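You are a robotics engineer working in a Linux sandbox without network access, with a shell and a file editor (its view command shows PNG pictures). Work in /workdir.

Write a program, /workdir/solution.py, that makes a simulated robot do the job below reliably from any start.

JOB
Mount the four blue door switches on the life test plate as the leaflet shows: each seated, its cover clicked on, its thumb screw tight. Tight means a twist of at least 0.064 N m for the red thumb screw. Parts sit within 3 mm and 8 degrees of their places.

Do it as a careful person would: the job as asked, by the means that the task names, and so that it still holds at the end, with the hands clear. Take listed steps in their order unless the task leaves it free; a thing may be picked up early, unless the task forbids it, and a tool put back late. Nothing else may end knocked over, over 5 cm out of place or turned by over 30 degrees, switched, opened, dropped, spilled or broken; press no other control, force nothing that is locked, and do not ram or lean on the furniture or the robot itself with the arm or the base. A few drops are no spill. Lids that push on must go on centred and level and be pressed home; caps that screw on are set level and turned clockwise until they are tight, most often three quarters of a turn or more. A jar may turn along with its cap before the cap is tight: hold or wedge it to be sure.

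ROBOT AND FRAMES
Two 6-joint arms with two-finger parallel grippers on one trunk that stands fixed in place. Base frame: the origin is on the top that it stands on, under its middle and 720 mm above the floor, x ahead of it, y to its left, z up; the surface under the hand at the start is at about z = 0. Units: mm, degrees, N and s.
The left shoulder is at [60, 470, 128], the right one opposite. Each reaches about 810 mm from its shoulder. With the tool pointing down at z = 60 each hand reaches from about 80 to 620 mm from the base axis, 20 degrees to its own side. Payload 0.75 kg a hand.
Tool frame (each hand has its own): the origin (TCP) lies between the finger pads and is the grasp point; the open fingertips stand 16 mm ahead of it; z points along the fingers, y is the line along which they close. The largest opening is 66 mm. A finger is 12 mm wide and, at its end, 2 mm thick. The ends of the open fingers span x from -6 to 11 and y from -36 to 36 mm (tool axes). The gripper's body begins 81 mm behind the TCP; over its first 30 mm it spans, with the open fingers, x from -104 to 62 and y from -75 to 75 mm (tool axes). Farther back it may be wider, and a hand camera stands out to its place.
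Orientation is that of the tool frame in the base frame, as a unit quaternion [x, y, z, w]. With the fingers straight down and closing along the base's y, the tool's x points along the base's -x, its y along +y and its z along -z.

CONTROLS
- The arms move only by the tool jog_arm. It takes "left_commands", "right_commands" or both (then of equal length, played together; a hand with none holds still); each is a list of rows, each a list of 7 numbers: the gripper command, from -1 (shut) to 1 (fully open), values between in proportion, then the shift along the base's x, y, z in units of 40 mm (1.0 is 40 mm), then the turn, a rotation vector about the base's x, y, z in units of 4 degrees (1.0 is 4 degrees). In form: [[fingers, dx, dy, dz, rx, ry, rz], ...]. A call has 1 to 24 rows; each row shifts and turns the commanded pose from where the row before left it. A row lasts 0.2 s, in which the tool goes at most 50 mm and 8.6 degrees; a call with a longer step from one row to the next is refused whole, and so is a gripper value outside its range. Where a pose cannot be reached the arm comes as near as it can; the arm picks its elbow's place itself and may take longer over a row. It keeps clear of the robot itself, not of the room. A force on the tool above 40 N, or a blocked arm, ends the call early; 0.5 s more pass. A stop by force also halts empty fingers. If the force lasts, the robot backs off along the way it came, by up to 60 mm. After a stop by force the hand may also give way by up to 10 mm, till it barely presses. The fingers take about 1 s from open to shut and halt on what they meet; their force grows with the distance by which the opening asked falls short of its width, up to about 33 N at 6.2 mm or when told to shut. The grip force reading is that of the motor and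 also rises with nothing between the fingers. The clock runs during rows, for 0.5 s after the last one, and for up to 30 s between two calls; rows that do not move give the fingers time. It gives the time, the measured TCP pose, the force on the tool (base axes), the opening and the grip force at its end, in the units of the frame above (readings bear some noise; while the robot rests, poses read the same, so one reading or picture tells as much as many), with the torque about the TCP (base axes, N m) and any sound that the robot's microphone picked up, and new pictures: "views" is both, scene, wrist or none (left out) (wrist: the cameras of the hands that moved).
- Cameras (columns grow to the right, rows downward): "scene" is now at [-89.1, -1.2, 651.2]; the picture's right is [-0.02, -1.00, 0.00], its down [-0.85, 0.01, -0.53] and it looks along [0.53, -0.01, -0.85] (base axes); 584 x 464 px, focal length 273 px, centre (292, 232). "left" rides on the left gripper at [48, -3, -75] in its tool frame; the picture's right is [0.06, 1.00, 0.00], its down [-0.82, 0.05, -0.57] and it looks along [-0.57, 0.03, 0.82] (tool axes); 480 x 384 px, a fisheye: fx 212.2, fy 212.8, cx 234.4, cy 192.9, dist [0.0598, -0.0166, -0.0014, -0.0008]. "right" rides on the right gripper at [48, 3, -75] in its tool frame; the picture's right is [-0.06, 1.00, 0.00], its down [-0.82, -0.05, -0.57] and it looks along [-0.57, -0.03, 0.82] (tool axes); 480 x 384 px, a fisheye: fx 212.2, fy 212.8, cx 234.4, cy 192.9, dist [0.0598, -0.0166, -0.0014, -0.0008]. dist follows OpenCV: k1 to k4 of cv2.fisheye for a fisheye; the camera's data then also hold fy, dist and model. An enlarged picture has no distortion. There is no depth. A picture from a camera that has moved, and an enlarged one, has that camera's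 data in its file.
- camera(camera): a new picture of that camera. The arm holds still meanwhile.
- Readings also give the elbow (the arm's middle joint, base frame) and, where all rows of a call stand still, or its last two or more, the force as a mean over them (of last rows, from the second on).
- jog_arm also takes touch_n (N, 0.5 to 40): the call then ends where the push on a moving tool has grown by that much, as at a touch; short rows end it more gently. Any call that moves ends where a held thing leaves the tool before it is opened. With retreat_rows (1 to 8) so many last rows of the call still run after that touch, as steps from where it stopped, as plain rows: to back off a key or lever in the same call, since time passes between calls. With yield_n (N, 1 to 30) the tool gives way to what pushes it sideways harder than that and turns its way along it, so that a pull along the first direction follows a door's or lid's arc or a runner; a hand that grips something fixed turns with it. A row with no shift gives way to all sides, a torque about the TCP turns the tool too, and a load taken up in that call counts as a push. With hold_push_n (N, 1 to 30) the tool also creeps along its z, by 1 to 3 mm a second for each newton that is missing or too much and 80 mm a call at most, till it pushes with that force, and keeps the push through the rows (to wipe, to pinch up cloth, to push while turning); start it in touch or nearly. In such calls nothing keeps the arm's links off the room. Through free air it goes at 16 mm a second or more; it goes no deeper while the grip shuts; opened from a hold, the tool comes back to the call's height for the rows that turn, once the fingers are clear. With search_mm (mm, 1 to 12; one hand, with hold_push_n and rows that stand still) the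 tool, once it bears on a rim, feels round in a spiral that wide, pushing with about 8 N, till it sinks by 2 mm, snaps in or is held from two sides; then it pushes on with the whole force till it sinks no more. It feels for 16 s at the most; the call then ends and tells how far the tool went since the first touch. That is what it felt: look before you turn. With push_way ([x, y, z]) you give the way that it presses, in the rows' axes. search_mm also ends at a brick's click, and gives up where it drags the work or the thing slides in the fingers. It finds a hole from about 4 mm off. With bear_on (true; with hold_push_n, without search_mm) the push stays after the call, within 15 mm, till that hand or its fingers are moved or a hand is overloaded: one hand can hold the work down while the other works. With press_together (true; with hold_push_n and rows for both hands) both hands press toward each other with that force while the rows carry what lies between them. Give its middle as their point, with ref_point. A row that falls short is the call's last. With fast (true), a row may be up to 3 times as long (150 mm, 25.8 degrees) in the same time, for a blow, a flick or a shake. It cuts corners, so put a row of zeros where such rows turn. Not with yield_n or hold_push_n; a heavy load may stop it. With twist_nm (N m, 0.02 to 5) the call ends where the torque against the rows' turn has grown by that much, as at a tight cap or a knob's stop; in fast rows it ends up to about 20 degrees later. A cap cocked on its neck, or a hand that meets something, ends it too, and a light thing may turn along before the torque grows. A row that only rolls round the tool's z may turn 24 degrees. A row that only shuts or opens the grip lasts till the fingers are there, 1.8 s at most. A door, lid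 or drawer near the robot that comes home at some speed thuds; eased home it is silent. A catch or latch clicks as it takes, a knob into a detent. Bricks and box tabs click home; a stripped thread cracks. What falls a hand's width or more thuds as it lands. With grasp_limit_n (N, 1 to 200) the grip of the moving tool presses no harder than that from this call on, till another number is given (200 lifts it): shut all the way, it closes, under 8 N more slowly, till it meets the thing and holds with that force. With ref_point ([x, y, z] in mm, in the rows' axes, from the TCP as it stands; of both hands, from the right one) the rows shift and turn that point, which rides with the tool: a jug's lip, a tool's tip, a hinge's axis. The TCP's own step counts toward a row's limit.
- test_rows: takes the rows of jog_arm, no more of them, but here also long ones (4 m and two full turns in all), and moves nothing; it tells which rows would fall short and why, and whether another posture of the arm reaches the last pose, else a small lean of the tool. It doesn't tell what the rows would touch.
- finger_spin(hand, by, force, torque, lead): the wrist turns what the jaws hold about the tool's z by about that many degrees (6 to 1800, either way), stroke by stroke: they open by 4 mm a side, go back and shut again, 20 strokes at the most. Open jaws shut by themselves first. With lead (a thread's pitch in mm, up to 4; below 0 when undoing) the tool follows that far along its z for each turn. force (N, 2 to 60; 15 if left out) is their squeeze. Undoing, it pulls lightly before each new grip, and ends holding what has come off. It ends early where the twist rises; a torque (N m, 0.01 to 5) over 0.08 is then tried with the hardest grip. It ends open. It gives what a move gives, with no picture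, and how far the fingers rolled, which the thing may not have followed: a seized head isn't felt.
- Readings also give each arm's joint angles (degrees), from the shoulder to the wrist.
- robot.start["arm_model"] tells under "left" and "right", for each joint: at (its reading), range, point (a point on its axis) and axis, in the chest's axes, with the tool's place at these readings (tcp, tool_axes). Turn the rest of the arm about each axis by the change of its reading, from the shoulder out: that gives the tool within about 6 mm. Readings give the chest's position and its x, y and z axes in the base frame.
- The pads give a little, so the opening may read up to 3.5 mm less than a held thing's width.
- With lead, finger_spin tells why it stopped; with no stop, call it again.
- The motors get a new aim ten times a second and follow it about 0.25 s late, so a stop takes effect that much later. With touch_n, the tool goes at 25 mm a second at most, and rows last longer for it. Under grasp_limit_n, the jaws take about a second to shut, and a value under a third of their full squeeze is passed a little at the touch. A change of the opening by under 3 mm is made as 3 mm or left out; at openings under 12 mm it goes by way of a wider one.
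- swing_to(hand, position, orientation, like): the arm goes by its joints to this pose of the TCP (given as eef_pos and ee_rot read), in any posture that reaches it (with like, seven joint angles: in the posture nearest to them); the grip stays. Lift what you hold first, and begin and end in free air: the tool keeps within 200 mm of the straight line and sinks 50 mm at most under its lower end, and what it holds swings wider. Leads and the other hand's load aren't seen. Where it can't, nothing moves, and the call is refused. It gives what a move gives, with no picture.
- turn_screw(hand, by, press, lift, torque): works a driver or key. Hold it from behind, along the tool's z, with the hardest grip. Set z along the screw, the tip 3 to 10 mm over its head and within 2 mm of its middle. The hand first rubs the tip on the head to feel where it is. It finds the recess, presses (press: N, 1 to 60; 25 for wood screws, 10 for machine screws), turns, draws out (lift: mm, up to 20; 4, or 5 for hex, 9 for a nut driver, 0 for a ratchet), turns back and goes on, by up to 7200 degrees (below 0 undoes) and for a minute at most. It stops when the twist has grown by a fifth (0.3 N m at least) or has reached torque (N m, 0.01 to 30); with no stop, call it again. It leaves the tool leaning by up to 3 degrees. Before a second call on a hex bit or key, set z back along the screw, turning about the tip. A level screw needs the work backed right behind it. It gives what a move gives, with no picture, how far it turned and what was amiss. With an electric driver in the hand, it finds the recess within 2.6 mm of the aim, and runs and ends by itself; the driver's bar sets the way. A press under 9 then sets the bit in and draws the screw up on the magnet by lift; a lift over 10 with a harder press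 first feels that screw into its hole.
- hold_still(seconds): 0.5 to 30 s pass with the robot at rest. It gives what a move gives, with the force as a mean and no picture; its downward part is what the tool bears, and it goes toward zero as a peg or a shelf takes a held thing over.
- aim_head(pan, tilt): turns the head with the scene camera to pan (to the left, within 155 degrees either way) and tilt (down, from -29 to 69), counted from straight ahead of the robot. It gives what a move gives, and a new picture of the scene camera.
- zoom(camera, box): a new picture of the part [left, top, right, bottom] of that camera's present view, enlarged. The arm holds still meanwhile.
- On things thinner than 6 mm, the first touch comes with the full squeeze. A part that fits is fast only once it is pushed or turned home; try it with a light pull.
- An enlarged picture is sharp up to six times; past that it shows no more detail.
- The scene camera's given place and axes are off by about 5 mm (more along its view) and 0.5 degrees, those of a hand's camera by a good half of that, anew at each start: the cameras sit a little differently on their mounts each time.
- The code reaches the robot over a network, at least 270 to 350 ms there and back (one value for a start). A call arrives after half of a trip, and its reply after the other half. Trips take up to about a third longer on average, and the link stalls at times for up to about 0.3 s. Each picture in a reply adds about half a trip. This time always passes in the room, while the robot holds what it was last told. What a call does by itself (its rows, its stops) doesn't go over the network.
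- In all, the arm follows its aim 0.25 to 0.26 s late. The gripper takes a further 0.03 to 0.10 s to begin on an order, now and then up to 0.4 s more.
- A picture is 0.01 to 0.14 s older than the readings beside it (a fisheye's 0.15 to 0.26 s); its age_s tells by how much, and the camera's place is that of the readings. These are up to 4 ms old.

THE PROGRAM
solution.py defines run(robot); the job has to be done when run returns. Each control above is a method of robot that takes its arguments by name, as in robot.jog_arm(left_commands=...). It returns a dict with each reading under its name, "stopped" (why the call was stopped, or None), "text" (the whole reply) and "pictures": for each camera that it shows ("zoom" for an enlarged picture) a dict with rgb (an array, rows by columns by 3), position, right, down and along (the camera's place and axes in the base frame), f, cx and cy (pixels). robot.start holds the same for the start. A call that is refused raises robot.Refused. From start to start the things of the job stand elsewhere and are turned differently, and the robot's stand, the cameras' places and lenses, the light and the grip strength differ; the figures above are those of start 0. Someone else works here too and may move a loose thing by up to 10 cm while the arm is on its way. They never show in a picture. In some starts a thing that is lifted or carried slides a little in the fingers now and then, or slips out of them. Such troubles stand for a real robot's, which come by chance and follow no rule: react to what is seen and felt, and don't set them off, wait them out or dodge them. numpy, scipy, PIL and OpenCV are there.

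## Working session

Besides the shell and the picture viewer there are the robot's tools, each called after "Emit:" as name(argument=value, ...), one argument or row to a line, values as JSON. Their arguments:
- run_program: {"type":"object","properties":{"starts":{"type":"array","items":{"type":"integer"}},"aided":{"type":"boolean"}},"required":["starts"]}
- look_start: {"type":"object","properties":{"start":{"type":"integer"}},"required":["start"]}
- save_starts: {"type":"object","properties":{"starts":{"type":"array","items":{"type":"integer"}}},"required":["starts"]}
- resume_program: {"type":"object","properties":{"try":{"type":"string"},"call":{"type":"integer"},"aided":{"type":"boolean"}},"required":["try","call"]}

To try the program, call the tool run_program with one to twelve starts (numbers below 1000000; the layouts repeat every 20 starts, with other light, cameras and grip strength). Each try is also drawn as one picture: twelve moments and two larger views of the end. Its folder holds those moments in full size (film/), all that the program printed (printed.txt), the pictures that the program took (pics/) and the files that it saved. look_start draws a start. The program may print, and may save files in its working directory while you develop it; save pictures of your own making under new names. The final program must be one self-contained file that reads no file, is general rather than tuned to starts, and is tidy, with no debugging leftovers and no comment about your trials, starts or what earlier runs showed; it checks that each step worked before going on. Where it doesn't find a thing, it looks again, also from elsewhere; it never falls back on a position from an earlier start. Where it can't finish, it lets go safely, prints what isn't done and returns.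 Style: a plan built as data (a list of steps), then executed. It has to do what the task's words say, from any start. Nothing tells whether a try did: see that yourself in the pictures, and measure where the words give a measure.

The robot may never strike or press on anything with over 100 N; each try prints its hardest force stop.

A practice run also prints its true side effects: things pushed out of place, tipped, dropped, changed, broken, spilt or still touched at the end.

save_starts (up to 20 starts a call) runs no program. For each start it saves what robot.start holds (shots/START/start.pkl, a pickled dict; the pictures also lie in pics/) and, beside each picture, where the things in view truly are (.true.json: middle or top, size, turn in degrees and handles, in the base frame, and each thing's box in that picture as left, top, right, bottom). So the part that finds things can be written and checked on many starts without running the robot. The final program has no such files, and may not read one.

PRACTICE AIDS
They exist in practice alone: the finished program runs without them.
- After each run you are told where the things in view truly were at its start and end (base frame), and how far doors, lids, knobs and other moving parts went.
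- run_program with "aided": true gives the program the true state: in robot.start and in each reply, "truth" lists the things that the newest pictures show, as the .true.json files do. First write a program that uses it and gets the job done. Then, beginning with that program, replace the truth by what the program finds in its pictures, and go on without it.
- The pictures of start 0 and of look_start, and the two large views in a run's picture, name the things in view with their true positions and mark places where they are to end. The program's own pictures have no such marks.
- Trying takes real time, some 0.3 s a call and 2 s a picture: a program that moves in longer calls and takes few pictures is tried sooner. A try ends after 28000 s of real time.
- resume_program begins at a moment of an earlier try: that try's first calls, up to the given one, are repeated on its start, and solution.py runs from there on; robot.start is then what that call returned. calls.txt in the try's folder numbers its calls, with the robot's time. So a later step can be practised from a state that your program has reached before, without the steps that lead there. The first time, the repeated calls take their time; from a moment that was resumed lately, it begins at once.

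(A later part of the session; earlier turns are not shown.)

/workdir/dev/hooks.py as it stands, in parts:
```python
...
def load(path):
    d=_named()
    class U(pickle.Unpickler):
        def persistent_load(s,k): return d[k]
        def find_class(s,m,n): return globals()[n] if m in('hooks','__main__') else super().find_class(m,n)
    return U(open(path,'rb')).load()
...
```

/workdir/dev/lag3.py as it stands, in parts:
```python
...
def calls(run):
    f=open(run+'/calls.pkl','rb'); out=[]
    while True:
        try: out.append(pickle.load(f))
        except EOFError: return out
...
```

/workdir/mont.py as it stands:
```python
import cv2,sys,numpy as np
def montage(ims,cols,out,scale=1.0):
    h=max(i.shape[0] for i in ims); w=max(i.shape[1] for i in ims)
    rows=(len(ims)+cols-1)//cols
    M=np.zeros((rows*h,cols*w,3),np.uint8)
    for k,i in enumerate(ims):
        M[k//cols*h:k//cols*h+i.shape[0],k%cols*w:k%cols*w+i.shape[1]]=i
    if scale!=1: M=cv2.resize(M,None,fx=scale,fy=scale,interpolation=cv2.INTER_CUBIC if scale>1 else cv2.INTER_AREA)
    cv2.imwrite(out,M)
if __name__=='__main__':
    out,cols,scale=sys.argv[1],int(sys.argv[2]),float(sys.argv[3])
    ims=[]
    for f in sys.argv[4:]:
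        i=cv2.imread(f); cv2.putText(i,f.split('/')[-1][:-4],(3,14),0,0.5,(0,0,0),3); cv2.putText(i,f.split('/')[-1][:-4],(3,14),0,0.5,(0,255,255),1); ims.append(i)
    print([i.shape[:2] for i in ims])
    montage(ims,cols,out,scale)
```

Emit:
run_program(
  starts=[22,23,24,25,26,28,29,30],
)

```text
start 22: the program ran to its end; ended at 5738 s after 2844 calls; force stops 0; side effects: none; picture: runs/033_start22/film.png
truly, at the start (base frame, mm): blue door switch middle [411.0, 161.0, 8.0], turned -18.0 degrees; blue door switch middle [150.0, 214.0, 14.0], turned -38.0 degrees; blue door switch middle [329.0, 375.0, 8.0], turned -138.0 degrees; blue door switch middle [280.0, 208.0, 11.0], turned 74.0 degrees; grey switch cover middle [146.0, -42.0, 8.0], turned -11.0 degrees; red thumb screw middle [376.0, -29.0, 10.0], turned 104.0 degrees; grey switch cover middle [243.0, -158.0, 8.0], turned 90.0 degrees; red thumb screw middle [242.0, 93.0, 10.0], turned -23.0 degrees; grey switch cover middle [157.0, 86.0, 8.0], turned 8.0 degrees; red thumb screw middle [436.0, -68.0, 10.0], turned -12.0 degrees; grey switch cover middle [347.0, -138.0, 8.0], turned -17.0 degrees; red thumb screw middle [153.0, -175.0, 10.0], turned 54.0 degrees; switch plunger middle [277.0, 200.0, 34.0], slid to 0.0 (shut 0.0, open 8.0); switch carrier middle [362.0, 256.0, 8.0], turned -85.0 degrees; boot tip middle [334.0, -134.0, 18.0], slid to 0.0 (shut 0.0, open 4.0); switch plunger middle [331.0, 377.0, 32.0], slid to 0.0 (shut 0.0, open 8.0)
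truly, at the end (base frame, mm): blue door switch middle [314.0, 24.0, 28.0], turned -1.0 degrees; blue door switch middle [314.0, -28.0, 28.0], turned 0.0 degrees; blue door switch middle [314.0, 76.0, 28.0], turned 0.0 degrees; blue door switch middle [314.0, 128.0, 28.0], turned 0.0 degrees; grey switch cover middle [314.0, 128.0, 45.0], turned 0.0 degrees; red thumb screw middle [328.0, -28.0, 53.0], turned -71.0 degrees; grey switch cover middle [314.0, -28.0, 45.0], turned 1.0 degrees; red thumb screw middle [327.0, 24.0, 53.0], turned 66.0 degrees; grey switch cover middle [314.0, 76.0, 45.0], turned 0.0 degrees; red thumb screw middle [166.0, 72.0, 10.0], turned -31.0 degrees; grey switch cover middle [314.0, 24.0, 45.0], turned 0.0 degrees; red thumb screw middle [327.0, 76.0, 53.0], turned -139.0 degrees; brown switch housing middle [290.0, -568.0, 18.0], turned -78.0 degrees; steel switch plate middle [314.0, -305.0, 21.0], turned -180.0 degrees; black rubber boot middle [388.0, -570.0, 11.0], turned -90.0 degrees; coil spring middle [373.0, -319.0, 23.0], turned -90.0 degrees
truly, parts that move: switch plunger slides from 0 (shut) to 8 (open) mm: 0 at the start, 0 to 3.7 on the way, 0 at the end; boot tip slides from 0 (shut) to 4 (open) mm: 0 at the start, 0 to 0 on the way, 0 at the end
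seat the switch at FL: the switch is not where it was
seat the switch at FL: no switch is in view
seat the switch at FL: no switch is in view
seat the switch at FL: no switch is in view
seat the switch at FL: no switch is in view
seat the switch at FL: no switch is within reach
tighten the screw at FR: the screw does not sit at its place
put in the screw at FR: the screw does not go into its place
put in the screw at FR: the screw does not go into its place
put in the screw at FR: the screw does not go into its place
put in the screw at FR: the screw does not go into its place
put in the screw at FR: the screw does not go into its place
put in the screw at FR: the screw does not go into its place
put in the screw at FR: the screw does not show in the fingers
put in the screw at FR: the screw does not go into its place
not done: put in the screw at FR at 5738.0 calls 2844

start 23: the program ran to its end; ended at 1369 s after 691 calls; force stops 0; side effects: none; picture: runs/033_start23/film.png
truly, at the start (base frame, mm): blue door switch middle [359.0, 351.0, 8.0], turned 25.0 degrees; blue door switch middle [244.0, 60.0, 14.0], turned 21.0 degrees; blue door switch middle [183.0, 275.0, 8.0], turned -43.0 degrees; blue door switch middle [207.0, 169.0, 8.0], turned -59.0 degrees; grey switch cover middle [355.0, -155.0, 8.0], turned -161.0 degrees; red thumb screw middle [431.0, -153.0, 10.0], turned -46.0 degrees; grey switch cover middle [270.0, -109.0, 8.0], turned 90.0 degrees; red thumb screw middle [441.0, 189.0, 10.0], turned -176.0 degrees; grey switch cover middle [517.0, -213.0, 8.0], turned -146.0 degrees; red thumb screw middle [176.0, 92.0, 10.0], turned -99.0 degrees; grey switch cover middle [169.0, -159.0, 8.0], turned -18.0 degrees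; red thumb screw middle [446.0, -72.0, 10.0], turned -55.0 degrees; switch plunger middle [231.0, 55.0, 34.0], slid to 0.0 (shut 0.0, open 8.0); boot tip middle [270.0, -123.0, 18.0], slid to 0.0 (shut 0.0, open 4.0); screw holder middle [418.0, 50.0, 8.0], turned -90.0 degrees; switch plunger middle [206.0, 172.0, 32.0], slid to 0.0 (shut 0.0, open 8.0)
truly, at the end (base frame, mm): blue door switch middle [314.0, 128.0, 28.0], turned 0.0 degrees; blue door switch middle [314.0, -28.0, 28.0], turned 0.0 degrees; blue door switch middle [314.0, 76.0, 28.0], turned 0.0 degrees; blue door switch middle [314.0, 24.0, 28.0], turned -1.0 degrees; grey switch cover middle [314.0, 24.0, 45.0], turned -1.0 degrees; red thumb screw middle [327.0, 76.0, 53.0], turned -92.0 degrees; grey switch cover middle [314.0, 76.0, 45.0], turned 0.0 degrees; red thumb screw middle [327.0, 128.0, 53.0], turned 49.0 degrees; grey switch cover middle [314.0, 128.0, 45.0], turned 0.0 degrees; red thumb screw middle [328.0, -28.0, 53.0], turned 49.0 degrees; grey switch cover middle [314.0, -28.0, 45.0], turned 1.0 degrees; red thumb screw middle [327.0, 24.0, 53.0], turned 80.0 degrees; brown switch housing middle [290.0, -568.0, 18.0], turned -78.0 degrees; steel switch plate middle [314.0, -305.0, 21.0], turned -180.0 degrees; black rubber boot middle [388.0, -570.0, 11.0], turned -90.0 degrees; coil spring middle [373.0, -319.0, 23.0], turned -90.0 degrees
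truly, parts that move: switch plunger slides from 0 (shut) to 8 (open) mm: 0 at the start, 0 to 7 on the way, 0 at the end; boot tip slides from 0 (shut) to 4 (open) mm: 0 at the start, 0 to 0 on the way, 0 at the end
click on the cover at FL: the part slipped out of the right hand
all done at 1368.9 calls 691

start 24: the program ran to its end; ended at 1691 s after 797 calls; force stops 0; side effects: none; picture: runs/033_start24/film.png
truly, at the start (base frame, mm): blue door switch middle [340.0, 165.0, 8.0], turned 170.0 degrees; blue door switch middle [101.0, 179.0, 14.0], turned -166.0 degrees; blue door switch middle [203.0, 169.0, 10.0], turned -138.0 degrees; blue door switch middle [353.0, 275.0, 8.0], turned -59.0 degrees; grey switch cover middle [76.0, -24.0, 8.0], turned -100.0 degrees; red thumb screw middle [7.0, 214.0, 10.0], turned -100.0 degrees; grey switch cover middle [131.0, -155.0, 8.0], turned -131.0 degrees; red thumb screw middle [263.0, 314.0, 10.0], turned 164.0 degrees; grey switch cover middle [253.0, -112.0, 8.0], turned -113.0 degrees; red thumb screw middle [356.0, 29.0, 10.0], turned 103.0 degrees; grey switch cover middle [319.0, -158.0, 8.0], turned -49.0 degrees; red thumb screw middle [268.0, 4.0, 10.0], turned -109.0 degrees; boot tip middle [258.0, -99.0, 18.0], slid to 0.0 (shut 0.0, open 4.0); boot tip middle [310.0, -148.0, 18.0], slid to 0.0 (shut 0.0, open 4.0); screw holder middle [318.0, 50.0, 8.0], turned -90.0 degrees; switch carrier middle [241.0, 241.0, 8.0], turned -90.0 degrees
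truly, at the end (base frame, mm): blue door switch middle [214.0, -28.0, 28.0], turned 0.0 degrees; blue door switch middle [214.0, 25.0, 28.0], turned 1.0 degrees; blue door switch middle [214.0, 76.0, 28.0], turned 0.0 degrees; blue door switch middle [214.0, 128.0, 28.0], turned 0.0 degrees; grey switch cover middle [214.0, 128.0, 45.0], turned 0.0 degrees; red thumb screw middle [227.0, 128.0, 53.0], turned -13.0 degrees; grey switch cover middle [214.0, 76.0, 45.0], turned -1.0 degrees; red thumb screw middle [227.0, 24.0, 53.0], turned 64.0 degrees; grey switch cover middle [214.0, 25.0, 45.0], turned 1.0 degrees; red thumb screw middle [227.0, -28.0, 53.0], turned -65.0 degrees; grey switch cover middle [214.0, -28.0, 45.0], turned 0.0 degrees; red thumb screw middle [227.0, 76.0, 53.0], turned -83.0 degrees; brown switch housing middle [190.0, -568.0, 18.0], turned -78.0 degrees; black rubber boot middle [288.0, -570.0, 11.0], turned -90.0 degrees; coil spring middle [273.0, -319.0, 23.0], turned -90.0 degrees; steel switch plate middle [214.0, -305.0, 21.0], turned -180.0 degrees
truly, parts that move: boot tip slides from 0 (shut) to 4 (open) mm: 0 at the start, 0 to 0 on the way, 0 at the end; switch plunger slides from 0 (shut) to 8 (open) mm: 0 at the start, 0 to 0.3 on the way, 0 at the end
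click on the cover at FR: the part slipped out of the right hand
put in the screw at RL: the fingers do not get round the screw
put in the screw at RL: the fingers do not get round the screw
all done at 1690.3 calls 797

start 25: the program ran to its end; ended at 4978 s after 2544 calls; force stops 0; side effects: none; picture: runs/033_start25/film.png
truly, at the start (base frame, mm): blue door switch middle [299.0, 405.0, 8.0], turned 83.0 degrees; blue door switch middle [44.0, 110.0, 14.0], turned -106.0 degrees; blue door switch middle [288.0, 179.0, 8.0], turned 101.0 degrees; blue door switch middle [367.0, 174.0, 8.0], turned -49.0 degrees; grey switch cover middle [82.0, -6.0, 8.0], turned -97.0 degrees; red thumb screw middle [187.0, 329.0, 10.0], turned -176.0 degrees; grey switch cover middle [250.0, -116.0, 8.0], turned -28.0 degrees; red thumb screw middle [98.0, -149.0, 10.0], turned -10.0 degrees; grey switch cover middle [352.0, -135.0, 8.0], turned -21.0 degrees; red thumb screw middle [284.0, 11.0, 10.0], turned 42.0 degrees; grey switch cover middle [345.0, -195.0, 8.0], turned -165.0 degrees; red thumb screw middle [147.0, -30.0, 10.0], turned -120.0 degrees; boot tip middle [238.0, -110.0, 18.0], slid to 0.0 (shut 0.0, open 4.0); boot tip middle [339.0, -131.0, 18.0], slid to 0.0 (shut 0.0, open 4.0); screw holder middle [318.0, 50.0, 8.0], turned -90.0 degrees; switch plunger middle [288.0, 176.0, 32.0], slid to 0.0 (shut 0.0, open 8.0)
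truly, at the end (base frame, mm): blue door switch middle [214.0, 24.0, 28.0], turned 1.0 degrees; blue door switch middle [214.0, 128.0, 28.0], turned 0.0 degrees; blue door switch middle [214.0, -28.0, 28.0], turned 0.0 degrees; blue door switch middle [214.0, 76.0, 28.0], turned 1.0 degrees; grey switch cover middle [214.0, 128.0, 45.0], turned 0.0 degrees; red thumb screw middle [228.0, -28.0, 53.0], turned 6.0 degrees; grey switch cover middle [214.0, 76.0, 45.0], turned 0.0 degrees; red thumb screw middle [204.0, -129.0, 10.0], turned -150.0 degrees; grey switch cover middle [214.0, 24.0, 45.0], turned 0.0 degrees; red thumb screw middle [284.0, 11.0, 10.0], turned 42.0 degrees; grey switch cover middle [214.0, -28.0, 45.0], turned 0.0 degrees; red thumb screw middle [147.0, -30.0, 10.0], turned -120.0 degrees; brown switch housing middle [190.0, -568.0, 18.0], turned -78.0 degrees; black rubber boot middle [288.0, -570.0, 11.0], turned -90.0 degrees; coil spring middle [273.0, -319.0, 23.0], turned -90.0 degrees; steel switch plate middle [214.0, -305.0, 21.0], turned -180.0 degrees
truly, parts that move: boot tip slides from 0 (shut) to 4 (open) mm: 0 at the start, 0 to 0 on the way, 0 at the end; switch plunger slides from 0 (shut) to 8 (open) mm: 0 at the start, 0 to 7 on the way, 0 at the end
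seat the switch at FR: the switch does not go into its place
tighten the screw at RR: the screw does not sit at its place
put in the screw at RR: the screw is not where it was
put in the screw at RR: the screw does not go into its place
put in the screw at RR: the screw does not go into its place
put in the screw at RR: the screw does not go into its place
put in the screw at RR: the screw does not go into its place
put in the screw at RR: the screw does not go into its place
put in the screw at RR: the screw does not go into its place
put in the screw at RR: the screw does not go into its place
not done: put in the screw at RR at 4977.8 calls 2544

start 26: the program ran to its end; ended at 1645 s after 787 calls; force stops 0; side effects: none; picture: runs/033_start26/film.png
truly, at the start (base frame, mm): blue door switch middle [361.0, -19.0, 10.0], turned 134.0 degrees; blue door switch middle [191.0, 155.0, 14.0], turned 109.0 degrees; blue door switch middle [247.0, 53.0, 8.0], turned 97.0 degrees; blue door switch middle [119.0, 135.0, 8.0], turned -22.0 degrees; grey switch cover middle [130.0, -30.0, 8.0], turned 169.0 degrees; red thumb screw middle [437.0, 371.0, 10.0], turned -174.0 degrees; grey switch cover middle [266.0, -124.0, 8.0], turned 155.0 degrees; red thumb screw middle [201.0, 88.0, 10.0], turned -95.0 degrees; grey switch cover middle [384.0, -211.0, 8.0], turned -128.0 degrees; red thumb screw middle [437.0, 304.0, 10.0], turned -8.0 degrees; grey switch cover middle [398.0, -124.0, 8.0], turned -81.0 degrees; red thumb screw middle [393.0, 127.0, 10.0], turned -7.0 degrees; boot tip middle [396.0, -110.0, 18.0], slid to 0.0 (shut 0.0, open 4.0); boot tip middle [278.0, -130.0, 18.0], slid to 0.0 (shut 0.0, open 4.0); boot tip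 middle [392.0, -200.0, 18.0], slid to 0.0 (shut 0.0, open 4.0); switch plunger middle [247.0, 51.0, 32.0], slid to 0.0 (shut 0.0, open 8.0)
truly, at the end (base frame, mm): blue door switch middle [314.0, 128.0, 28.0], turned 0.0 degrees; blue door switch middle [314.0, 76.0, 28.0], turned 0.0 degrees; blue door switch middle [314.0, 24.0, 28.0], turned 0.0 degrees; blue door switch middle [314.0, -28.0, 28.0], turned 1.0 degrees; grey switch cover middle [314.0, 128.0, 45.0], turned 0.0 degrees; red thumb screw middle [327.0, 24.0, 53.0], turned 16.0 degrees; grey switch cover middle [314.0, 24.0, 45.0], turned 0.0 degrees; red thumb screw middle [327.0, -28.0, 53.0], turned 36.0 degrees; grey switch cover middle [314.0, -28.0, 45.0], turned 1.0 degrees; red thumb screw middle [328.0, 76.0, 53.0], turned 19.0 degrees; grey switch cover middle [314.0, 76.0, 45.0], turned 0.0 degrees; red thumb screw middle [327.0, 128.0, 53.0], turned 139.0 degrees; brown switch housing middle [290.0, -568.0, 18.0], turned -78.0 degrees; steel switch plate middle [314.0, -305.0, 21.0], turned -180.0 degrees; black rubber boot middle [388.0, -570.0, 11.0], turned -90.0 degrees; coil spring middle [373.0, -319.0, 23.0], turned -90.0 degrees
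truly, parts that move: boot tip slides from 0 (shut) to 4 (open) mm: 0 at the start, 0 to 0 on the way, 0 at the end; switch plunger slides from 0 (shut) to 8 (open) mm: 0 at the start, 0 to 6 on the way, 0 at the end
seat the switch at FL: the fingers do not get round the switch
seat the switch at FL: the fingers do not get round the switch
seat the switch at FL: the fingers do not get round the switch
click on the cover at RL: the cover is not where it was
all done at 1645.3 calls 787

start 28: the program ran to its end; ended at 1325 s after 655 calls; force stops 0; side effects: none; picture: runs/033_start28/film.png
truly, at the start (base frame, mm): blue door switch middle [359.0, 134.0, 10.0], turned -160.0 degrees; blue door switch middle [220.0, 217.0, 14.0], turned 169.0 degrees; blue door switch middle [192.0, 342.0, 8.0], turned -153.0 degrees; blue door switch middle [441.0, 310.0, 8.0], turned -90.0 degrees; grey switch cover middle [155.0, 65.0, 8.0], turned 56.0 degrees; red thumb screw middle [257.0, 164.0, 10.0], turned -130.0 degrees; grey switch cover middle [364.0, -132.0, 8.0], turned -150.0 degrees; red thumb screw middle [302.0, 370.0, 10.0], turned -107.0 degrees; grey switch cover middle [448.0, 172.0, 8.0], turned -147.0 degrees; red thumb screw middle [166.0, 1.0, 10.0], turned -139.0 degrees; grey switch cover middle [210.0, -71.0, 8.0], turned 116.0 degrees; red thumb screw middle [402.0, -70.0, 10.0], turned 165.0 degrees; switch plunger middle [365.0, 136.0, 33.0], slid to 0.0 (shut 0.0, open 8.0); switch carrier middle [343.0, 250.0, 8.0], turned -90.0 degrees; switch plunger middle [234.0, 215.0, 34.0], slid to 0.0 (shut 0.0, open 8.0); boot tip middle [376.0, -125.0, 18.0], slid to 0.0 (shut 0.0, open 4.0)
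truly, at the end (base frame, mm): blue door switch middle [314.0, 24.0, 28.0], turned 0.0 degrees; blue door switch middle [314.0, -28.0, 28.0], turned 0.0 degrees; blue door switch middle [314.0, 128.0, 28.0], turned 0.0 degrees; blue door switch middle [314.0, 76.0, 28.0], turned -1.0 degrees; grey switch cover middle [314.0, 128.0, 45.0], turned -1.0 degrees; red thumb screw middle [327.0, 128.0, 53.0], turned 62.0 degrees; grey switch cover middle [314.0, -28.0, 45.0], turned 0.0 degrees; red thumb screw middle [327.0, 76.0, 53.0], turned 18.0 degrees; grey switch cover middle [314.0, 76.0, 45.0], turned -1.0 degrees; red thumb screw middle [327.0, 24.0, 53.0], turned 77.0 degrees; grey switch cover middle [314.0, 24.0, 45.0], turned 0.0 degrees; red thumb screw middle [328.0, -28.0, 53.0], turned -42.0 degrees; brown switch housing middle [290.0, -568.0, 18.0], turned -78.0 degrees; steel switch plate middle [314.0, -305.0, 21.0], turned -180.0 degrees; black rubber boot middle [388.0, -570.0, 11.0], turned -90.0 degrees; small kit board middle [338.0, -305.0, 11.0], turned -90.0 degrees
truly, parts that move: switch plunger slides from 0 (shut) to 8 (open) mm: 0 at the start, 0 to 6.7 on the way, 0 at the end; boot tip slides from 0 (shut) to 4 (open) mm: 0 at the start, 0 to 0 on the way, 0 at the end
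click on the cover at FR: the cover is not where it was
all done at 1325.1 calls 655

start 29: the program ran to its end; ended at 1459 s after 685 calls; force stops 0; side effects: none; picture: runs/033_start29/film.png
truly, at the start (base frame, mm): blue door switch middle [192.0, 131.0, 8.0], turned 147.0 degrees; blue door switch middle [157.0, 301.0, 14.0], turned 27.0 degrees; blue door switch middle [444.0, 179.0, 8.0], turned 107.0 degrees; blue door switch middle [79.0, 122.0, 8.0], turned -32.0 degrees; grey switch cover middle [191.0, -42.0, 8.0], turned -28.0 degrees; red thumb screw middle [350.0, -82.0, 10.0], turned -32.0 degrees; grey switch cover middle [347.0, -178.0, 8.0], turned 156.0 degrees; red thumb screw middle [399.0, 181.0, 10.0], turned 68.0 degrees; grey switch cover middle [284.0, -178.0, 8.0], turned -93.0 degrees; red thumb screw middle [257.0, 32.0, 10.0], turned 165.0 degrees; grey switch cover middle [149.0, -224.0, 8.0], turned 50.0 degrees; red thumb screw middle [206.0, 41.0, 10.0], turned -167.0 degrees; boot tip middle [284.0, -165.0, 18.0], slid to 0.0 (shut 0.0, open 4.0); boot tip middle [360.0, -183.0, 18.0], slid to 0.0 (shut 0.0, open 4.0); screw holder middle [418.0, 50.0, 8.0], turned -90.0 degrees; boot tip middle [179.0, -36.0, 18.0], slid to 0.0 (shut 0.0, open 4.0)
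truly, at the end (base frame, mm): blue door switch middle [314.0, 127.0, 28.0], turned -2.0 degrees; blue door switch middle [314.0, 24.0, 28.0], turned -1.0 degrees; blue door switch middle [314.0, -28.0, 28.0], turned 1.0 degrees; blue door switch middle [314.0, 76.0, 28.0], turned 0.0 degrees; grey switch cover middle [314.0, 76.0, 45.0], turned 0.0 degrees; red thumb screw middle [327.0, 76.0, 53.0], turned -88.0 degrees; grey switch cover middle [314.0, 24.0, 45.0], turned 0.0 degrees; red thumb screw middle [327.0, 24.0, 53.0], turned 84.0 degrees; grey switch cover middle [314.0, 127.0, 45.0], turned -2.0 degrees; red thumb screw middle [327.0, 128.0, 53.0], turned -59.0 degrees; grey switch cover middle [314.0, -28.0, 45.0], turned 1.0 degrees; red thumb screw middle [327.0, -28.0, 53.0], turned 49.0 degrees; brown switch housing middle [290.0, -568.0, 18.0], turned -78.0 degrees; black rubber boot middle [388.0, -570.0, 11.0], turned -90.0 degrees; steel switch plate middle [314.0, -305.0, 21.0], turned -180.0 degrees; red tape gun middle [162.0, 662.0, 29.0], turned 6.0 degrees
truly, parts that move: boot tip slides from 0 (shut) to 4 (open) mm: 0 at the start, 0 to 0 on the way, 0 at the end; switch plunger slides from 0 (shut) to 8 (open) mm: 0 at the start, 0 to 8 on the way, 0 at the end
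all done at 1458.5 calls 685

start 30: the program ran to its end; ended at 5513 s after 2704 calls; force stops 0; side effects: none; picture: runs/033_start30/film.png
truly, at the start (base frame, mm): blue door switch middle [147.0, 73.0, 8.0], turned 146.0 degrees; blue door switch middle [237.0, 279.0, 14.0], turned -85.0 degrees; blue door switch middle [182.0, 262.0, 8.0], turned -15.0 degrees; blue door switch middle [370.0, 363.0, 8.0], turned -118.0 degrees; grey switch cover middle [313.0, -143.0, 8.0], turned -163.0 degrees; red thumb screw middle [218.0, -14.0, 10.0], turned -33.0 degrees; grey switch cover middle [173.0, -106.0, 8.0], turned 95.0 degrees; red thumb screw middle [227.0, 174.0, 10.0], turned -89.0 degrees; grey switch cover middle [505.0, -168.0, 8.0], turned 154.0 degrees; red thumb screw middle [384.0, -109.0, 10.0], turned 65.0 degrees; grey switch cover middle [314.0, -60.0, 8.0], turned 75.0 degrees; red thumb screw middle [449.0, 232.0, 10.0], turned 163.0 degrees; boot tip middle [310.0, -73.0, 18.0], slid to 0.0 (shut 0.0, open 4.0); switch plunger middle [236.0, 293.0, 34.0], slid to 0.0 (shut 0.0, open 8.0); boot tip middle [326.0, -139.0, 18.0], slid to 0.0 (shut 0.0, open 4.0); switch plunger middle [179.0, 262.0, 32.0], slid to 0.0 (shut 0.0, open 8.0)
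truly, at the end (base frame, mm): blue door switch middle [314.0, 178.0, 28.0], turned 0.0 degrees; blue door switch middle [314.0, 126.0, 28.0], turned 0.0 degrees; blue door switch middle [314.0, 74.0, 28.0], turned 0.0 degrees; blue door switch middle [314.0, 22.0, 28.0], turned 0.0 degrees; grey switch cover middle [314.0, 22.0, 45.0], turned 0.0 degrees; red thumb screw middle [218.0, -14.0, 10.0], turned -33.0 degrees; grey switch cover middle [314.0, 126.0, 45.0], turned 0.0 degrees; red thumb screw middle [399.0, -74.0, 10.0], turned 1.0 degrees; grey switch cover middle [314.0, 178.0, 45.0], turned 0.0 degrees; red thumb screw middle [328.0, 22.0, 53.0], turned -85.0 degrees; grey switch cover middle [314.0, 74.0, 45.0], turned 0.0 degrees; red thumb screw middle [449.0, 232.0, 10.0], turned 163.0 degrees; brown switch housing middle [290.0, -518.0, 18.0], turned -78.0 degrees; black rubber boot middle [388.0, -520.0, 11.0], turned -90.0 degrees; switch carrier middle [343.0, 300.0, 8.0], turned -90.0 degrees; steel switch plate middle [314.0, -255.0, 21.0], turned -180.0 degrees
truly, parts that move: boot tip slides from 0 (shut) to 4 (open) mm: 0 at the start, 0 to 0 on the way, 0 at the end; switch plunger slides from 0 (shut) to 8 (open) mm: 0 at the start, 0 to 6.4 on the way, 0 at the end
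seat the switch at FL: the switch does not show in the fingers
tighten the screw at RR: the screw does not sit at its place
put in the screw at RR: the screw does not go into its place
put in the screw at RR: the screw does not go into its place
put in the screw at RR: the screw does not go into its place
put in the screw at RR: the screw does not go into its place
put in the screw at RR: the screw does not go into its place
put in the screw at RR: the screw does not go into its place
put in the screw at RR: the screw does not go into its place
put in the screw at RR: the screw does not go into its place
not done: put in the screw at RR at 5513.0 calls 2704
```

```bash
free -m
```

```text
               total        used        free      shared  buff/cache   available
Mem:            3987         282        3788          13          80        3704
Swap:              0           0           0
```

```bash
cd /workdir; for s in 22 23 24 25 26 28 29 30; do echo "--- $s $(grep END runs/033_start$s/dev.txt)"; awk '/===== .* tighten/{p=1} /===== .* (put|clear)/{p=0} p&&/check q/' runs/033_start$s/dev.txt | awk '{printf "%s %s%s%s%s%s%s | ",$1,$4,$5" ",$6" ",$7" ",$8" ",$9} END{print ""}'; done; grep -h -B3 "TROUBLE tighten" runs/033_start*/dev.txt | cut -c1-150
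```

```text
--- 22 2844 5738.0 END cpu 614 ['put in the screw at FR']
591 q0.62[-0.8 -0.7 -0.8] 0.8  | 650 q0.55[-0.9 -0.9 -3.7] 1.1  | 680 q0.55[-0.3 0.9 -2.3] 0.7  | 732 q0.45[-0.3 0.5 -5.7] 0.8  | 784 q0.58[-0.6 0.6 -2.0] 0.9  | 836 q0.41[-0.5 0.7 -6.0] 1.7  | 
--- 23  691 1368.9 END cpu 197 []
368 q0.59[-0.7 -0.6 -0.4] 0.7  | 416 q0.60[ 0.1 -0.4 -3.6] 0.3 | 448 q0.63[-0.2 0.6 -1.4] 1.3  | 497 q0.55[-0.2 0.4 -4.5] 0.2  | 532 q0.64[-0.2 0.5 -1.3] 1.2  | 591 q0.53[-0.7 0.4 -4.2] 1.4  | 638 q0.62[-0.8 0.4 -0.8] 0.9  | 688 q0.54[-0.8 0.4 -4.2] 0.6  | 
--- 24  797 1690.3 END cpu 244 []
424 q0.58[ 0.2 0.9 -2.1] 1.2 | 475 q0.50[ 0.6 0.8 -5.1] 1.9 | 553 q0.51[ 0.3 0.3 -2.0] 0.8 | 599 q0.51[ 0.5 0.5 -5.6] 0.4 | 654 q0.60[-0.1 0.6 -2.2] 1.1  | 705 q0.49[ 0.1 0.5 -5.6] 0.9 | 747 q0.59[-0.5 0.9 -2.1] 1.0  | 794 q0.49[-0.5 0.4 -4.9] 0.2  | 
--- 25 2544 4977.8 END cpu 619 ['put in the screw at RR']
553 q0.55[-1.2 -0.7 -1.6] 1.1  | 603 q0.52[-1.2 -1.2 -5.7] 1.3  | 
--- 26  787 1645.3 END cpu 240 []
484 q0.56[-0.7 -0.8 -1.3] 0.8  | 537 q0.48[-0.8 -0.7 -4.0] 1.0  | 569 q0.61[-0.0 0.6 -1.9] 1.4  | 617 q0.51[-0.2 0.5 -5.1] 0.7  | 641 q0.57[ 0.1 0.2 -1.5] 1.0 | 688 q0.42[-0.2 0.2 -5.2] 1.4  | 738 q0.61[-0.8 0.4 -1.3] 1.2  | 784 q0.54[-0.9 0.3 -4.6] 0.8  | 
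--- 28  655 1325.1 END cpu 161 []
359 q0.60[-0.6 -0.7 -0.8] 1.0  | 410 q0.54[-0.4 -0.6 -3.8] 0.7  | 440 q0.55[ 0.4 0.3 -1.9] 1.2 | 497 q0.37[ 0.1 0.0 -5.4] 1.3 | 523 q0.57[-0.1 0.1 -1.6] 1.6  | 575 q0.38[-0.2 -0.5 -4.7] 0.7  | 600 q0.58[-0.8 0.3 -1.3] 1.4  | 652 q0.39[-0.7 0.0 -4.4] 1.4  | 
--- 29  685 1458.5 END cpu 217 []
356 q0.57[-0.7 -0.6 -1.7] 1.1  | 405 q0.39[-0.6 -0.9 -5.1] 1.8  | 435 q0.59[-0.3 0.7 -1.9] 0.8  | 489 q0.49[-0.5 0.7 -5.3] 0.5  | 546 q0.60[-0.4 0.4 -1.7] 1.4  | 601 q0.51[-0.1 0.1 -5.4] 0.9  | 638 q0.57[-0.7 0.4 -1.6] 1.3  | 682 q0.45[-0.8 0.6 -5.2] 1.4  | 
--- 30 2704 5513.0 END cpu 543 ['put in the screw at RR']
419 q0.59[-0.1 0.9 -2.0] 1.3  | 468 q0.39[ 0.0 1.5 -5.7] 1.0 | 
 835 1634.2       glide z121.0 err [ 0.2 -1.0  1.7] F [ 0.1  0.2 -0.7] open 30.2
 836 1634.2   sight q0.61 [ 0.5  0.0  0.5 -0.6  0.4  0.1] q [ 56  24  77   1  78 160]
 836 1634.2   check q0.41 [-0.5  0.7 -6.0] 1.7
 836 1634.2 TROUBLE tighten the screw at FR : the screw does not sit at its place
--
 602 1128.9       glide z120.9 err [ 0.3 -0.2  0.7] F [-0.6  0.0 -0.7] open 29.9
 603 1128.9   sight q0.72 [ 0.1  0.1 -0.1 -0.1  0.5  0.0] q [  69   24   76    1   81 -160]
 603 1128.9   check q0.52 [-1.2 -1.2 -5.7] 1.3
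 603 1128.9 TROUBLE tighten the screw at RR : the screw does not sit at its place
--
 467  953.0       glide z121.3 err [0.1 0.8 0.6] F [-0.2 -0.2 -1.9] open 30.3
 468  953.0   sight q0.64 [ 0.4 -0.3  1.0  1.3  0.1 -0.2] q [ 61  34  60  -3  84 160]
 468  953.0   check q0.39 [ 0.0  1.5 -5.7] 1.0
 468  953.0 TROUBLE tighten the screw at RR : the screw does not sit at its place
```

```bash
cd /workdir; for s in 22 23 24 25 26 28 29 30; do echo "--- $s"; grep "TROUBLE" runs/033_start$s/dev.txt | grep -v "screw does not go" | cut -c1-110; ls -l --time-style=full-iso runs/033_start$s/ck*.pkl | awk '{print substr($7,1,5)}' | sed -n '1p;$p' | tr '\n' ' '; echo; done
```

```text
--- 22
 156  331.6 TROUBLE seat the switch at FL : the switch is not where it was
 204  425.3 TROUBLE seat the switch at FL : no switch is in view
 251  514.7 TROUBLE seat the switch at FL : no switch is in view
 298  597.7 TROUBLE seat the switch at FL : no switch is in view
 345  687.3 TROUBLE seat the switch at FL : no switch is in view
 371  724.6 TROUBLE seat the switch at FL : no switch is within reach
 836 1634.2 TROUBLE tighten the screw at FR : the screw does not sit at its place
2553 5140.3 TROUBLE put in the screw at FR : the screw does not show in the fingers
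13:09 15:18 
--- 23
 289  569.3 TROUBLE click on the cover at FL : the part slipped out of the right hand
13:09 13:42 
--- 24
 276  577.2 TROUBLE click on the cover at FR : the part slipped out of the right hand
 485 1009.4 TROUBLE put in the screw at RL : the fingers do not get round the screw
 508 1056.4 TROUBLE put in the screw at RL : the fingers do not get round the screw
13:08 13:51 
--- 25
 217  419.1 TROUBLE seat the switch at FR : the switch does not go into its place
 603 1128.9 TROUBLE tighten the screw at RR : the screw does not sit at its place
 621 1163.2 TROUBLE put in the screw at RR : the screw is not where it was
13:08 15:07 
--- 26
 160  365.6 TROUBLE seat the switch at FL : the fingers do not get round the switch
 183  411.6 TROUBLE seat the switch at FL : the fingers do not get round the switch
 206  459.8 TROUBLE seat the switch at FL : the fingers do not get round the switch
 309  660.1 TROUBLE click on the cover at RL : the cover is not where it was
13:08 13:49 
--- 28
 234  491.7 TROUBLE click on the cover at FR : the cover is not where it was
13:09 13:41 
--- 29
13:08 13:45 
--- 30
 155  350.1 TROUBLE seat the switch at FL : the switch does not show in the fingers
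 468  953.0 TROUBLE tighten the screw at RR : the screw does not sit at its place
13:09 15:11 
```

```bash
cd /workdir; for s in 22 23 24 25 26 28 29 30; do awk '/===== .* tighten/{if(t)printf "%d(%s) ",t,m; t=0;m=""} /roll -1[56]/{a=$4;b=$6; t+=b-a; if(b<150) m=m" "(b-a)":"$(NF-6)$(NF-7)} END{printf "%d(%s)\n",t,m}' runs/033_start$s/dev.txt | cut -c1-250; done; grep -h "roll -1[56]" runs/033_start23/dev.txt | head -8 | cut -c1-140;  python3 mont.py pics/m1.png 3 0.9 runs/033_start22/o0836_check.jpg runs/033_start30/o0468_check.jpg runs/033_start28/o0497_check.jpg runs/033_start22/o0156_inspect.jpg runs/033_start30/o0155_hand.jpg runs/033_start26/o0309_inspect.jpg
```

```text
1440( 164:0.06M 5:-0.04M -5:F-0.01) 1429( 153:-0.02M 5:-0.01M -5:F-0.01) 1432( 158:F-0.06 5:F-0.08 -5:F-0.03)
1439( 160:F-0.02 6:-0.06M -5:F-0.06) 1434( 158:F0.04 8:F-0.02 -8:0.01M) 1440( 161:F-0.02 3:F0.02 -2:F0.0) 1449( 173:F-0.06 9:F-0.07 -9:F-0.05)
1441( 163:F-0.08 9:F-0.06 -9:F-0.02) 1438( 161:F-0.04 3:F-0.07 -3:-0.03M) 1479( 200:F-0.01 2:F0.02 -1:F-0.04) 1445( 166:F0.04 7:-0.01M -6:0.0M)
1474( 195:0.0M 3:-0.03M -2:-0.04M)
1443( 166:0.02M 4:-0.06M -3:F-0.04) 1451( 164:F-0.06 11:F0.03) 1442( 165:F-0.02 7:F-0.08 -7:F-0.02) 1438( 162:F-0.1 6:F-0.05 -6:-0.05M)
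1470( 194:F-0.05 9:F-0.08 -9:F-0.05) 1445( 155:-0.04M 12:F-0.05) 1481( 204:F-0.03 1:F-0.08 -1:F-0.03) 1437( 162:F-0.06 6:F-0.05 -7:F-0.03)
1436( 158:-0.06M 6:-0.02M -6:-0.02M) 1436( 159:F-0.03 6:F0.03 -6:F-0.02) 1461( 184:F-0.02 8:F-0.1 -8:F-0.03) 1436( 162:-0.01M 4:F-0.04 -5:-0.05M)
1427( 149:0.02M 9:-0.07M -9:F-0.03)
 374  734.8     roll -160 -> 159 moved [ 0.2 -0.1 -0.8] M -0.03 F [-0.8 -0.9 -0.4] open 18.3
 380  747.5     roll -160 -> 159 moved [ 0.6 -0.6 -0.5] M 0.03 F [0.2 2.8 0.1] open 18.0
 391  766.1     roll -160 -> 160 moved [ 1.0 -0.6 -0.6] M 0.05 F [ 0.3 -0.8 -0.2] open 18.3
 398  785.5     roll -160 -> 160 moved [ 0.5 -0.1 -0.6] M 0.03 F [ 1.6  2.2 -0.8] open 18.0
 405  801.4     roll -160 -> 0 moved [ 1.6  1.7 -0.3] M -0.02 F [ 0.7  0.8 -0.3] open 18.0
 412  811.0     roll -160 -> -154 moved [-0.8 -0.4  0.2] M -0.06 F [0.2 1.2 0.2] open 18.0
 414  813.3     roll -154 -> -159 moved [ 0.5 -0.3  0.0] M -0.06 F [ 0.1 -0.5 -0.1] open 29.8
 454  895.7     roll -160 -> 159 moved [-0.8 -0.5 -0.5] M 0.07 F [-0.3  0.0  0.0] open 18.0
[(480, 480), (480, 480), (480, 480), (480, 480), (480, 480), (480, 480)]
```

View /workdir/pics/m1.png

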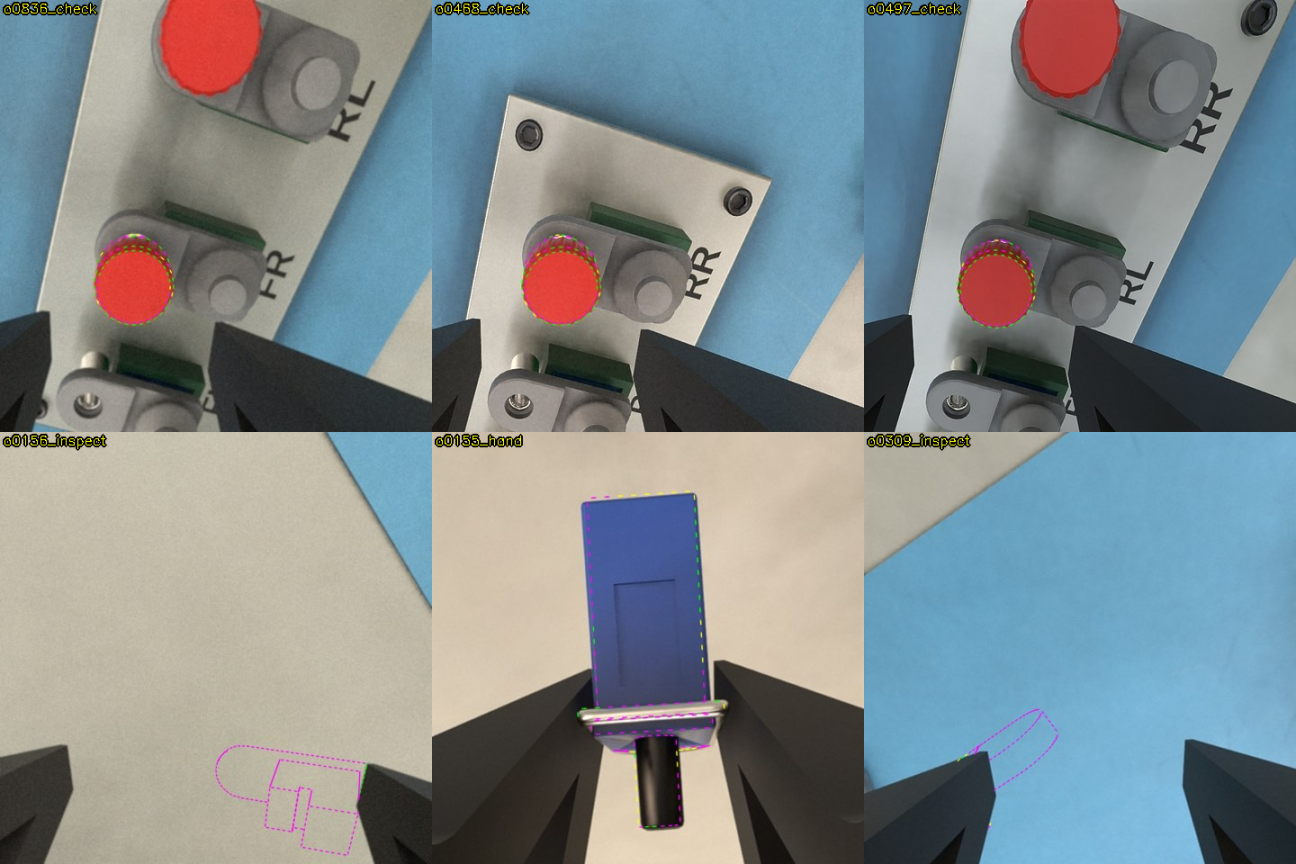

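```bash
cd /workdir; python3 - <<'EOF'
import pickle,sys
for s in (23,24,28,29):
    f=open('/workdir/runs/033_start%d/calls.pkl'%s,'rb'); prev=None; out=[]
    while 1:
        try: c=pickle.load(f)
        except EOFError: break
        if c['r'].get('stopped') and 'torque' in c['r']['stopped']:
            side=[k for k in c['kw'] if 'commands' in k][0].split('_')[0]
            out.append('%.2f>%.2f'%(prev['r'][side+'_moment'][2],c['r'][side+'_moment'][2]))
        if 'left_moment' in c['r']: prev=c
    print(s,out)
print(c['r']['text'][-200:])
EOF
grep -h "said" runs/033_start2[3489]/dev.txt | cut -c14-200 | sed 's/[0-9.-]\+/N/g' | sort | uniq -c | sort -rn | head; sed -n '/^ 156 /,/^ 205 /p' runs/033_start22/dev.txt | grep -v "anchor\|glide" | cut -c1-210 | head -40
```

```text
23 ['0.01>-0.11', '-0.06>-0.14', '0.00>-0.09', '0.07>-0.15', '-0.01>-0.14', '0.01>-0.16', '0.16>-0.14', '-0.04>-0.11']
24 ['-0.01>-0.14', '0.00>-0.16', '-0.02>-0.13', '0.02>-0.15', '0.15>-0.13', '-0.05>-0.16', '0.04>0.09', '0.01>-0.14']
28 ['0.16>-0.19', '0.03>-0.14', '-0.02>-0.15', '-0.05>-0.14', '0.17>-0.16', '-0.02>-0.15', '-0.01>-0.13', '0.08>-0.11']
29 ['-0.02>-0.15', '-0.04>-0.17', '0.03>-0.09', '0.00>-0.17', '0.14>-0.17', '0.00>-0.15', '-0.03>-0.14', '0.00>-0.16']
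, -32.3, 0.0, 121.1, 0.0, 91.3, 0.0]
right_elbow: [-50.0, -469.8, 413.3]
chest position: [0.1, -0.1, 127.9]
chest axes: [[1.0, 0.0, 0.0], [0.0, 1.0, 0.0], [0.0, 0.0, 1.0]]
head pan, tilt: [-0.1, 62.0]
     26    said jog_arm ['stopped in row N (left hand): the torque grew by the amount asked; the commanded pose is now the measured one']
     15    said jog_arm ['heard: snap']
      7    said jog_arm ['heard: click']
      6    said jog_arm ['stopped in row N (right hand): the torque grew by the amount asked; the commanded pose is now the measured one']
      1    said jog_arm ['the right tool went since the first touch: [N, N, N]']
      1    said jog_arm ['the right tool went since the first touch: [N, N, N]', 'heard: snap', 'stopped in row N (right hand): it sank and bears again, or is held from two sides; the co
      1    said jog_arm ['stopped in row N (right hand): the held thing left the tool; the commanded pose is now the measured one']
      1    said jog_arm ['heard: thud', 'stopped in row N (right hand): the held thing left the tool; the commanded pose is now the measured one']
 156  331.6   inspect sw(155,231,8|78) q 0.01 0.02 0.01 0.01 0.03 0.01 0.01 0.01 0.01 0.02 0.04 0.00 moved [0.0 0.0 0.0] [0.0 0.0 0.0] low -3.6
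 156  331.6 TROUBLE seat the switch at FL : the switch is not where it was
 156  331.6 recover
 161  345.9     travel left 2 to [242.2 477.2 218.9] err [-0.5  0.4  0.0] 6.1s
 161  345.9 ===== 7 seat the switch at FL cpu 87
 168  345.9 survey 4.7s missing [1, 0, 0] sc(147,-169,8|90) sc(431,-61,7|90) sc(236,98,8|90) sc(371,-23,8|82) co(237,-151,9|1) co(342,-131,8|0) co(140,-36,10|0) co(151,91,10|0) fixtures 10
 170  360.8     travel left 1 to [129.3 244.0 124.0] err [-0.7  0.4 -1.6] 14.9s
 171  360.8 look around 0.0s missing [1, 0, 0] sc(147,-169,8|90) sc(431,-61,7|90) sc(236,98,8|90) sc(371,-23,8|82) co(237,-151,9|1) co(342,-131,8|0) co(140,-36,10|0) co(151,91,10|0)
 173  365.1     travel left 1 to [169.3 378.7 122.9] err [0.8 0.9 0.7] 4.3s
 174  365.1 look around 0.0s missing [1, 0, 0] sc(147,-169,8|90) sc(431,-61,7|90) sc(236,98,8|90) sc(371,-23,8|82) co(237,-151,9|1) co(342,-131,8|0) co(140,-36,10|0) co(151,91,10|0)
 176  370.0     travel left 1 to [302.8 109.4 130.6] err [-1.4 -1.9  0.6] 4.9s
 177  370.0 look around 0.0s missing [1, 0, 0] sc(147,-169,8|90) sc(431,-61,7|90) sc(236,98,8|90) sc(371,-23,8|82) co(237,-151,9|1) co(342,-131,8|0) co(140,-36,10|0) co(151,91,10|0)
 179  373.8     travel left 1 to [349.7 211.1 130.1] err [-0.3  1.1  0.1] 3.8s
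 180  373.8 look around 0.0s missing [1, 0, 0] sc(147,-169,8|90) sc(431,-61,7|90) sc(236,98,8|90) sc(371,-23,8|82) co(237,-151,9|1) co(342,-131,8|0) co(140,-36,10|0) co(151,91,10|0)
 182  379.4     travel left 1 to [161.4 -11.0 127.7] err [-2.3 -1.0  2.1] 5.6s
 183  379.4 look around 0.0s missing [1, 0, 0] sc(147,-169,8|90) sc(431,-61,7|90) sc(236,98,8|90) sc(371,-23,8|82) co(237,-151,9|1) co(342,-131,8|0) co(140,-36,10|0) co(151,91,10|0)
 185  385.9     travel left 1 to [348.5 401.2 129.6] err [-1.5  1.2 -0.4] 6.5s
 186  385.9 look around 0.0s missing [1, 0, 0] sc(147,-169,8|90) sc(431,-61,7|90) sc(236,98,8|90) sc(371,-23,8|82) co(237,-151,9|1) co(342,-131,8|0) co(140,-36,10|0) co(151,91,10|0)
 188  390.5     travel left 2 to [242.6 477.3 218.3] err [-0.1  0.5 -0.6] 4.6s
 190  396.8     travel right 1 to [303.3   5.5 132.4] err [-1.3  4.3  2.4] 6.3s
 191  396.8 look around 0.0s missing [1, 0, 0] sc(147,-169,8|90) sc(431,-61,7|90) sc(236,98,8|90) sc(371,-23,8|82) co(237,-151,9|1) co(342,-131,8|0) co(140,-36,10|0) co(151,91,10|0)
 193  404.2     travel right 2 to [ 244.2 -461.3  220.8] err [-1.2 -0.3 -0.7] 7.4s
 195  410.1     travel left 1 to [348.8  20.8 127.3] err [-1.2 -2.8  1.7] 5.9s
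 196  410.1 look around 0.0s missing [1, 0, 0] sc(147,-169,8|90) sc(431,-61,7|90) sc(236,98,8|90) sc(371,-23,8|82) co(237,-151,9|1) co(342,-131,8|0) co(140,-36,10|0) co(151,91,10|0)
 198  417.1     travel left 2 to [240.9 477.8 218.0] err [-1.8  1.0 -0.9] 7.0s
 200  420.8     travel right 1 to [ 146.4 -260.0  122.7] err [-0.5 -0.9 -2.8] 3.7s
 201  420.8 look around 0.0s missing [1, 0, 0] sc(147,-169,8|90) sc(431,-61,7|90) sc(236,98,8|90) sc(371,-23,8|82) co(237,-151,9|1) co(342,-131,8|0) co(140,-36,10|0) co(151,91,10|0)
 203  425.3     travel right 1 to [ 351.7 -229.4  131.8] err [1.7 0.6 1.8] 4.5s
 204  425.3 look around 0.0s missing [1, 0, 0] sc(147,-169,8|90) sc(431,-61,7|90) sc(236,98,8|90) sc(371,-23,8|82) co(237,-151,9|1) co(342,-131,8|0) co(140,-36,10|0) co(151,91,10|0)
 204  425.3   choose 0 None 0.0s
 204  425.3 TROUBLE seat the switch at FL : no switch is in view
 204  425.3 recover
```

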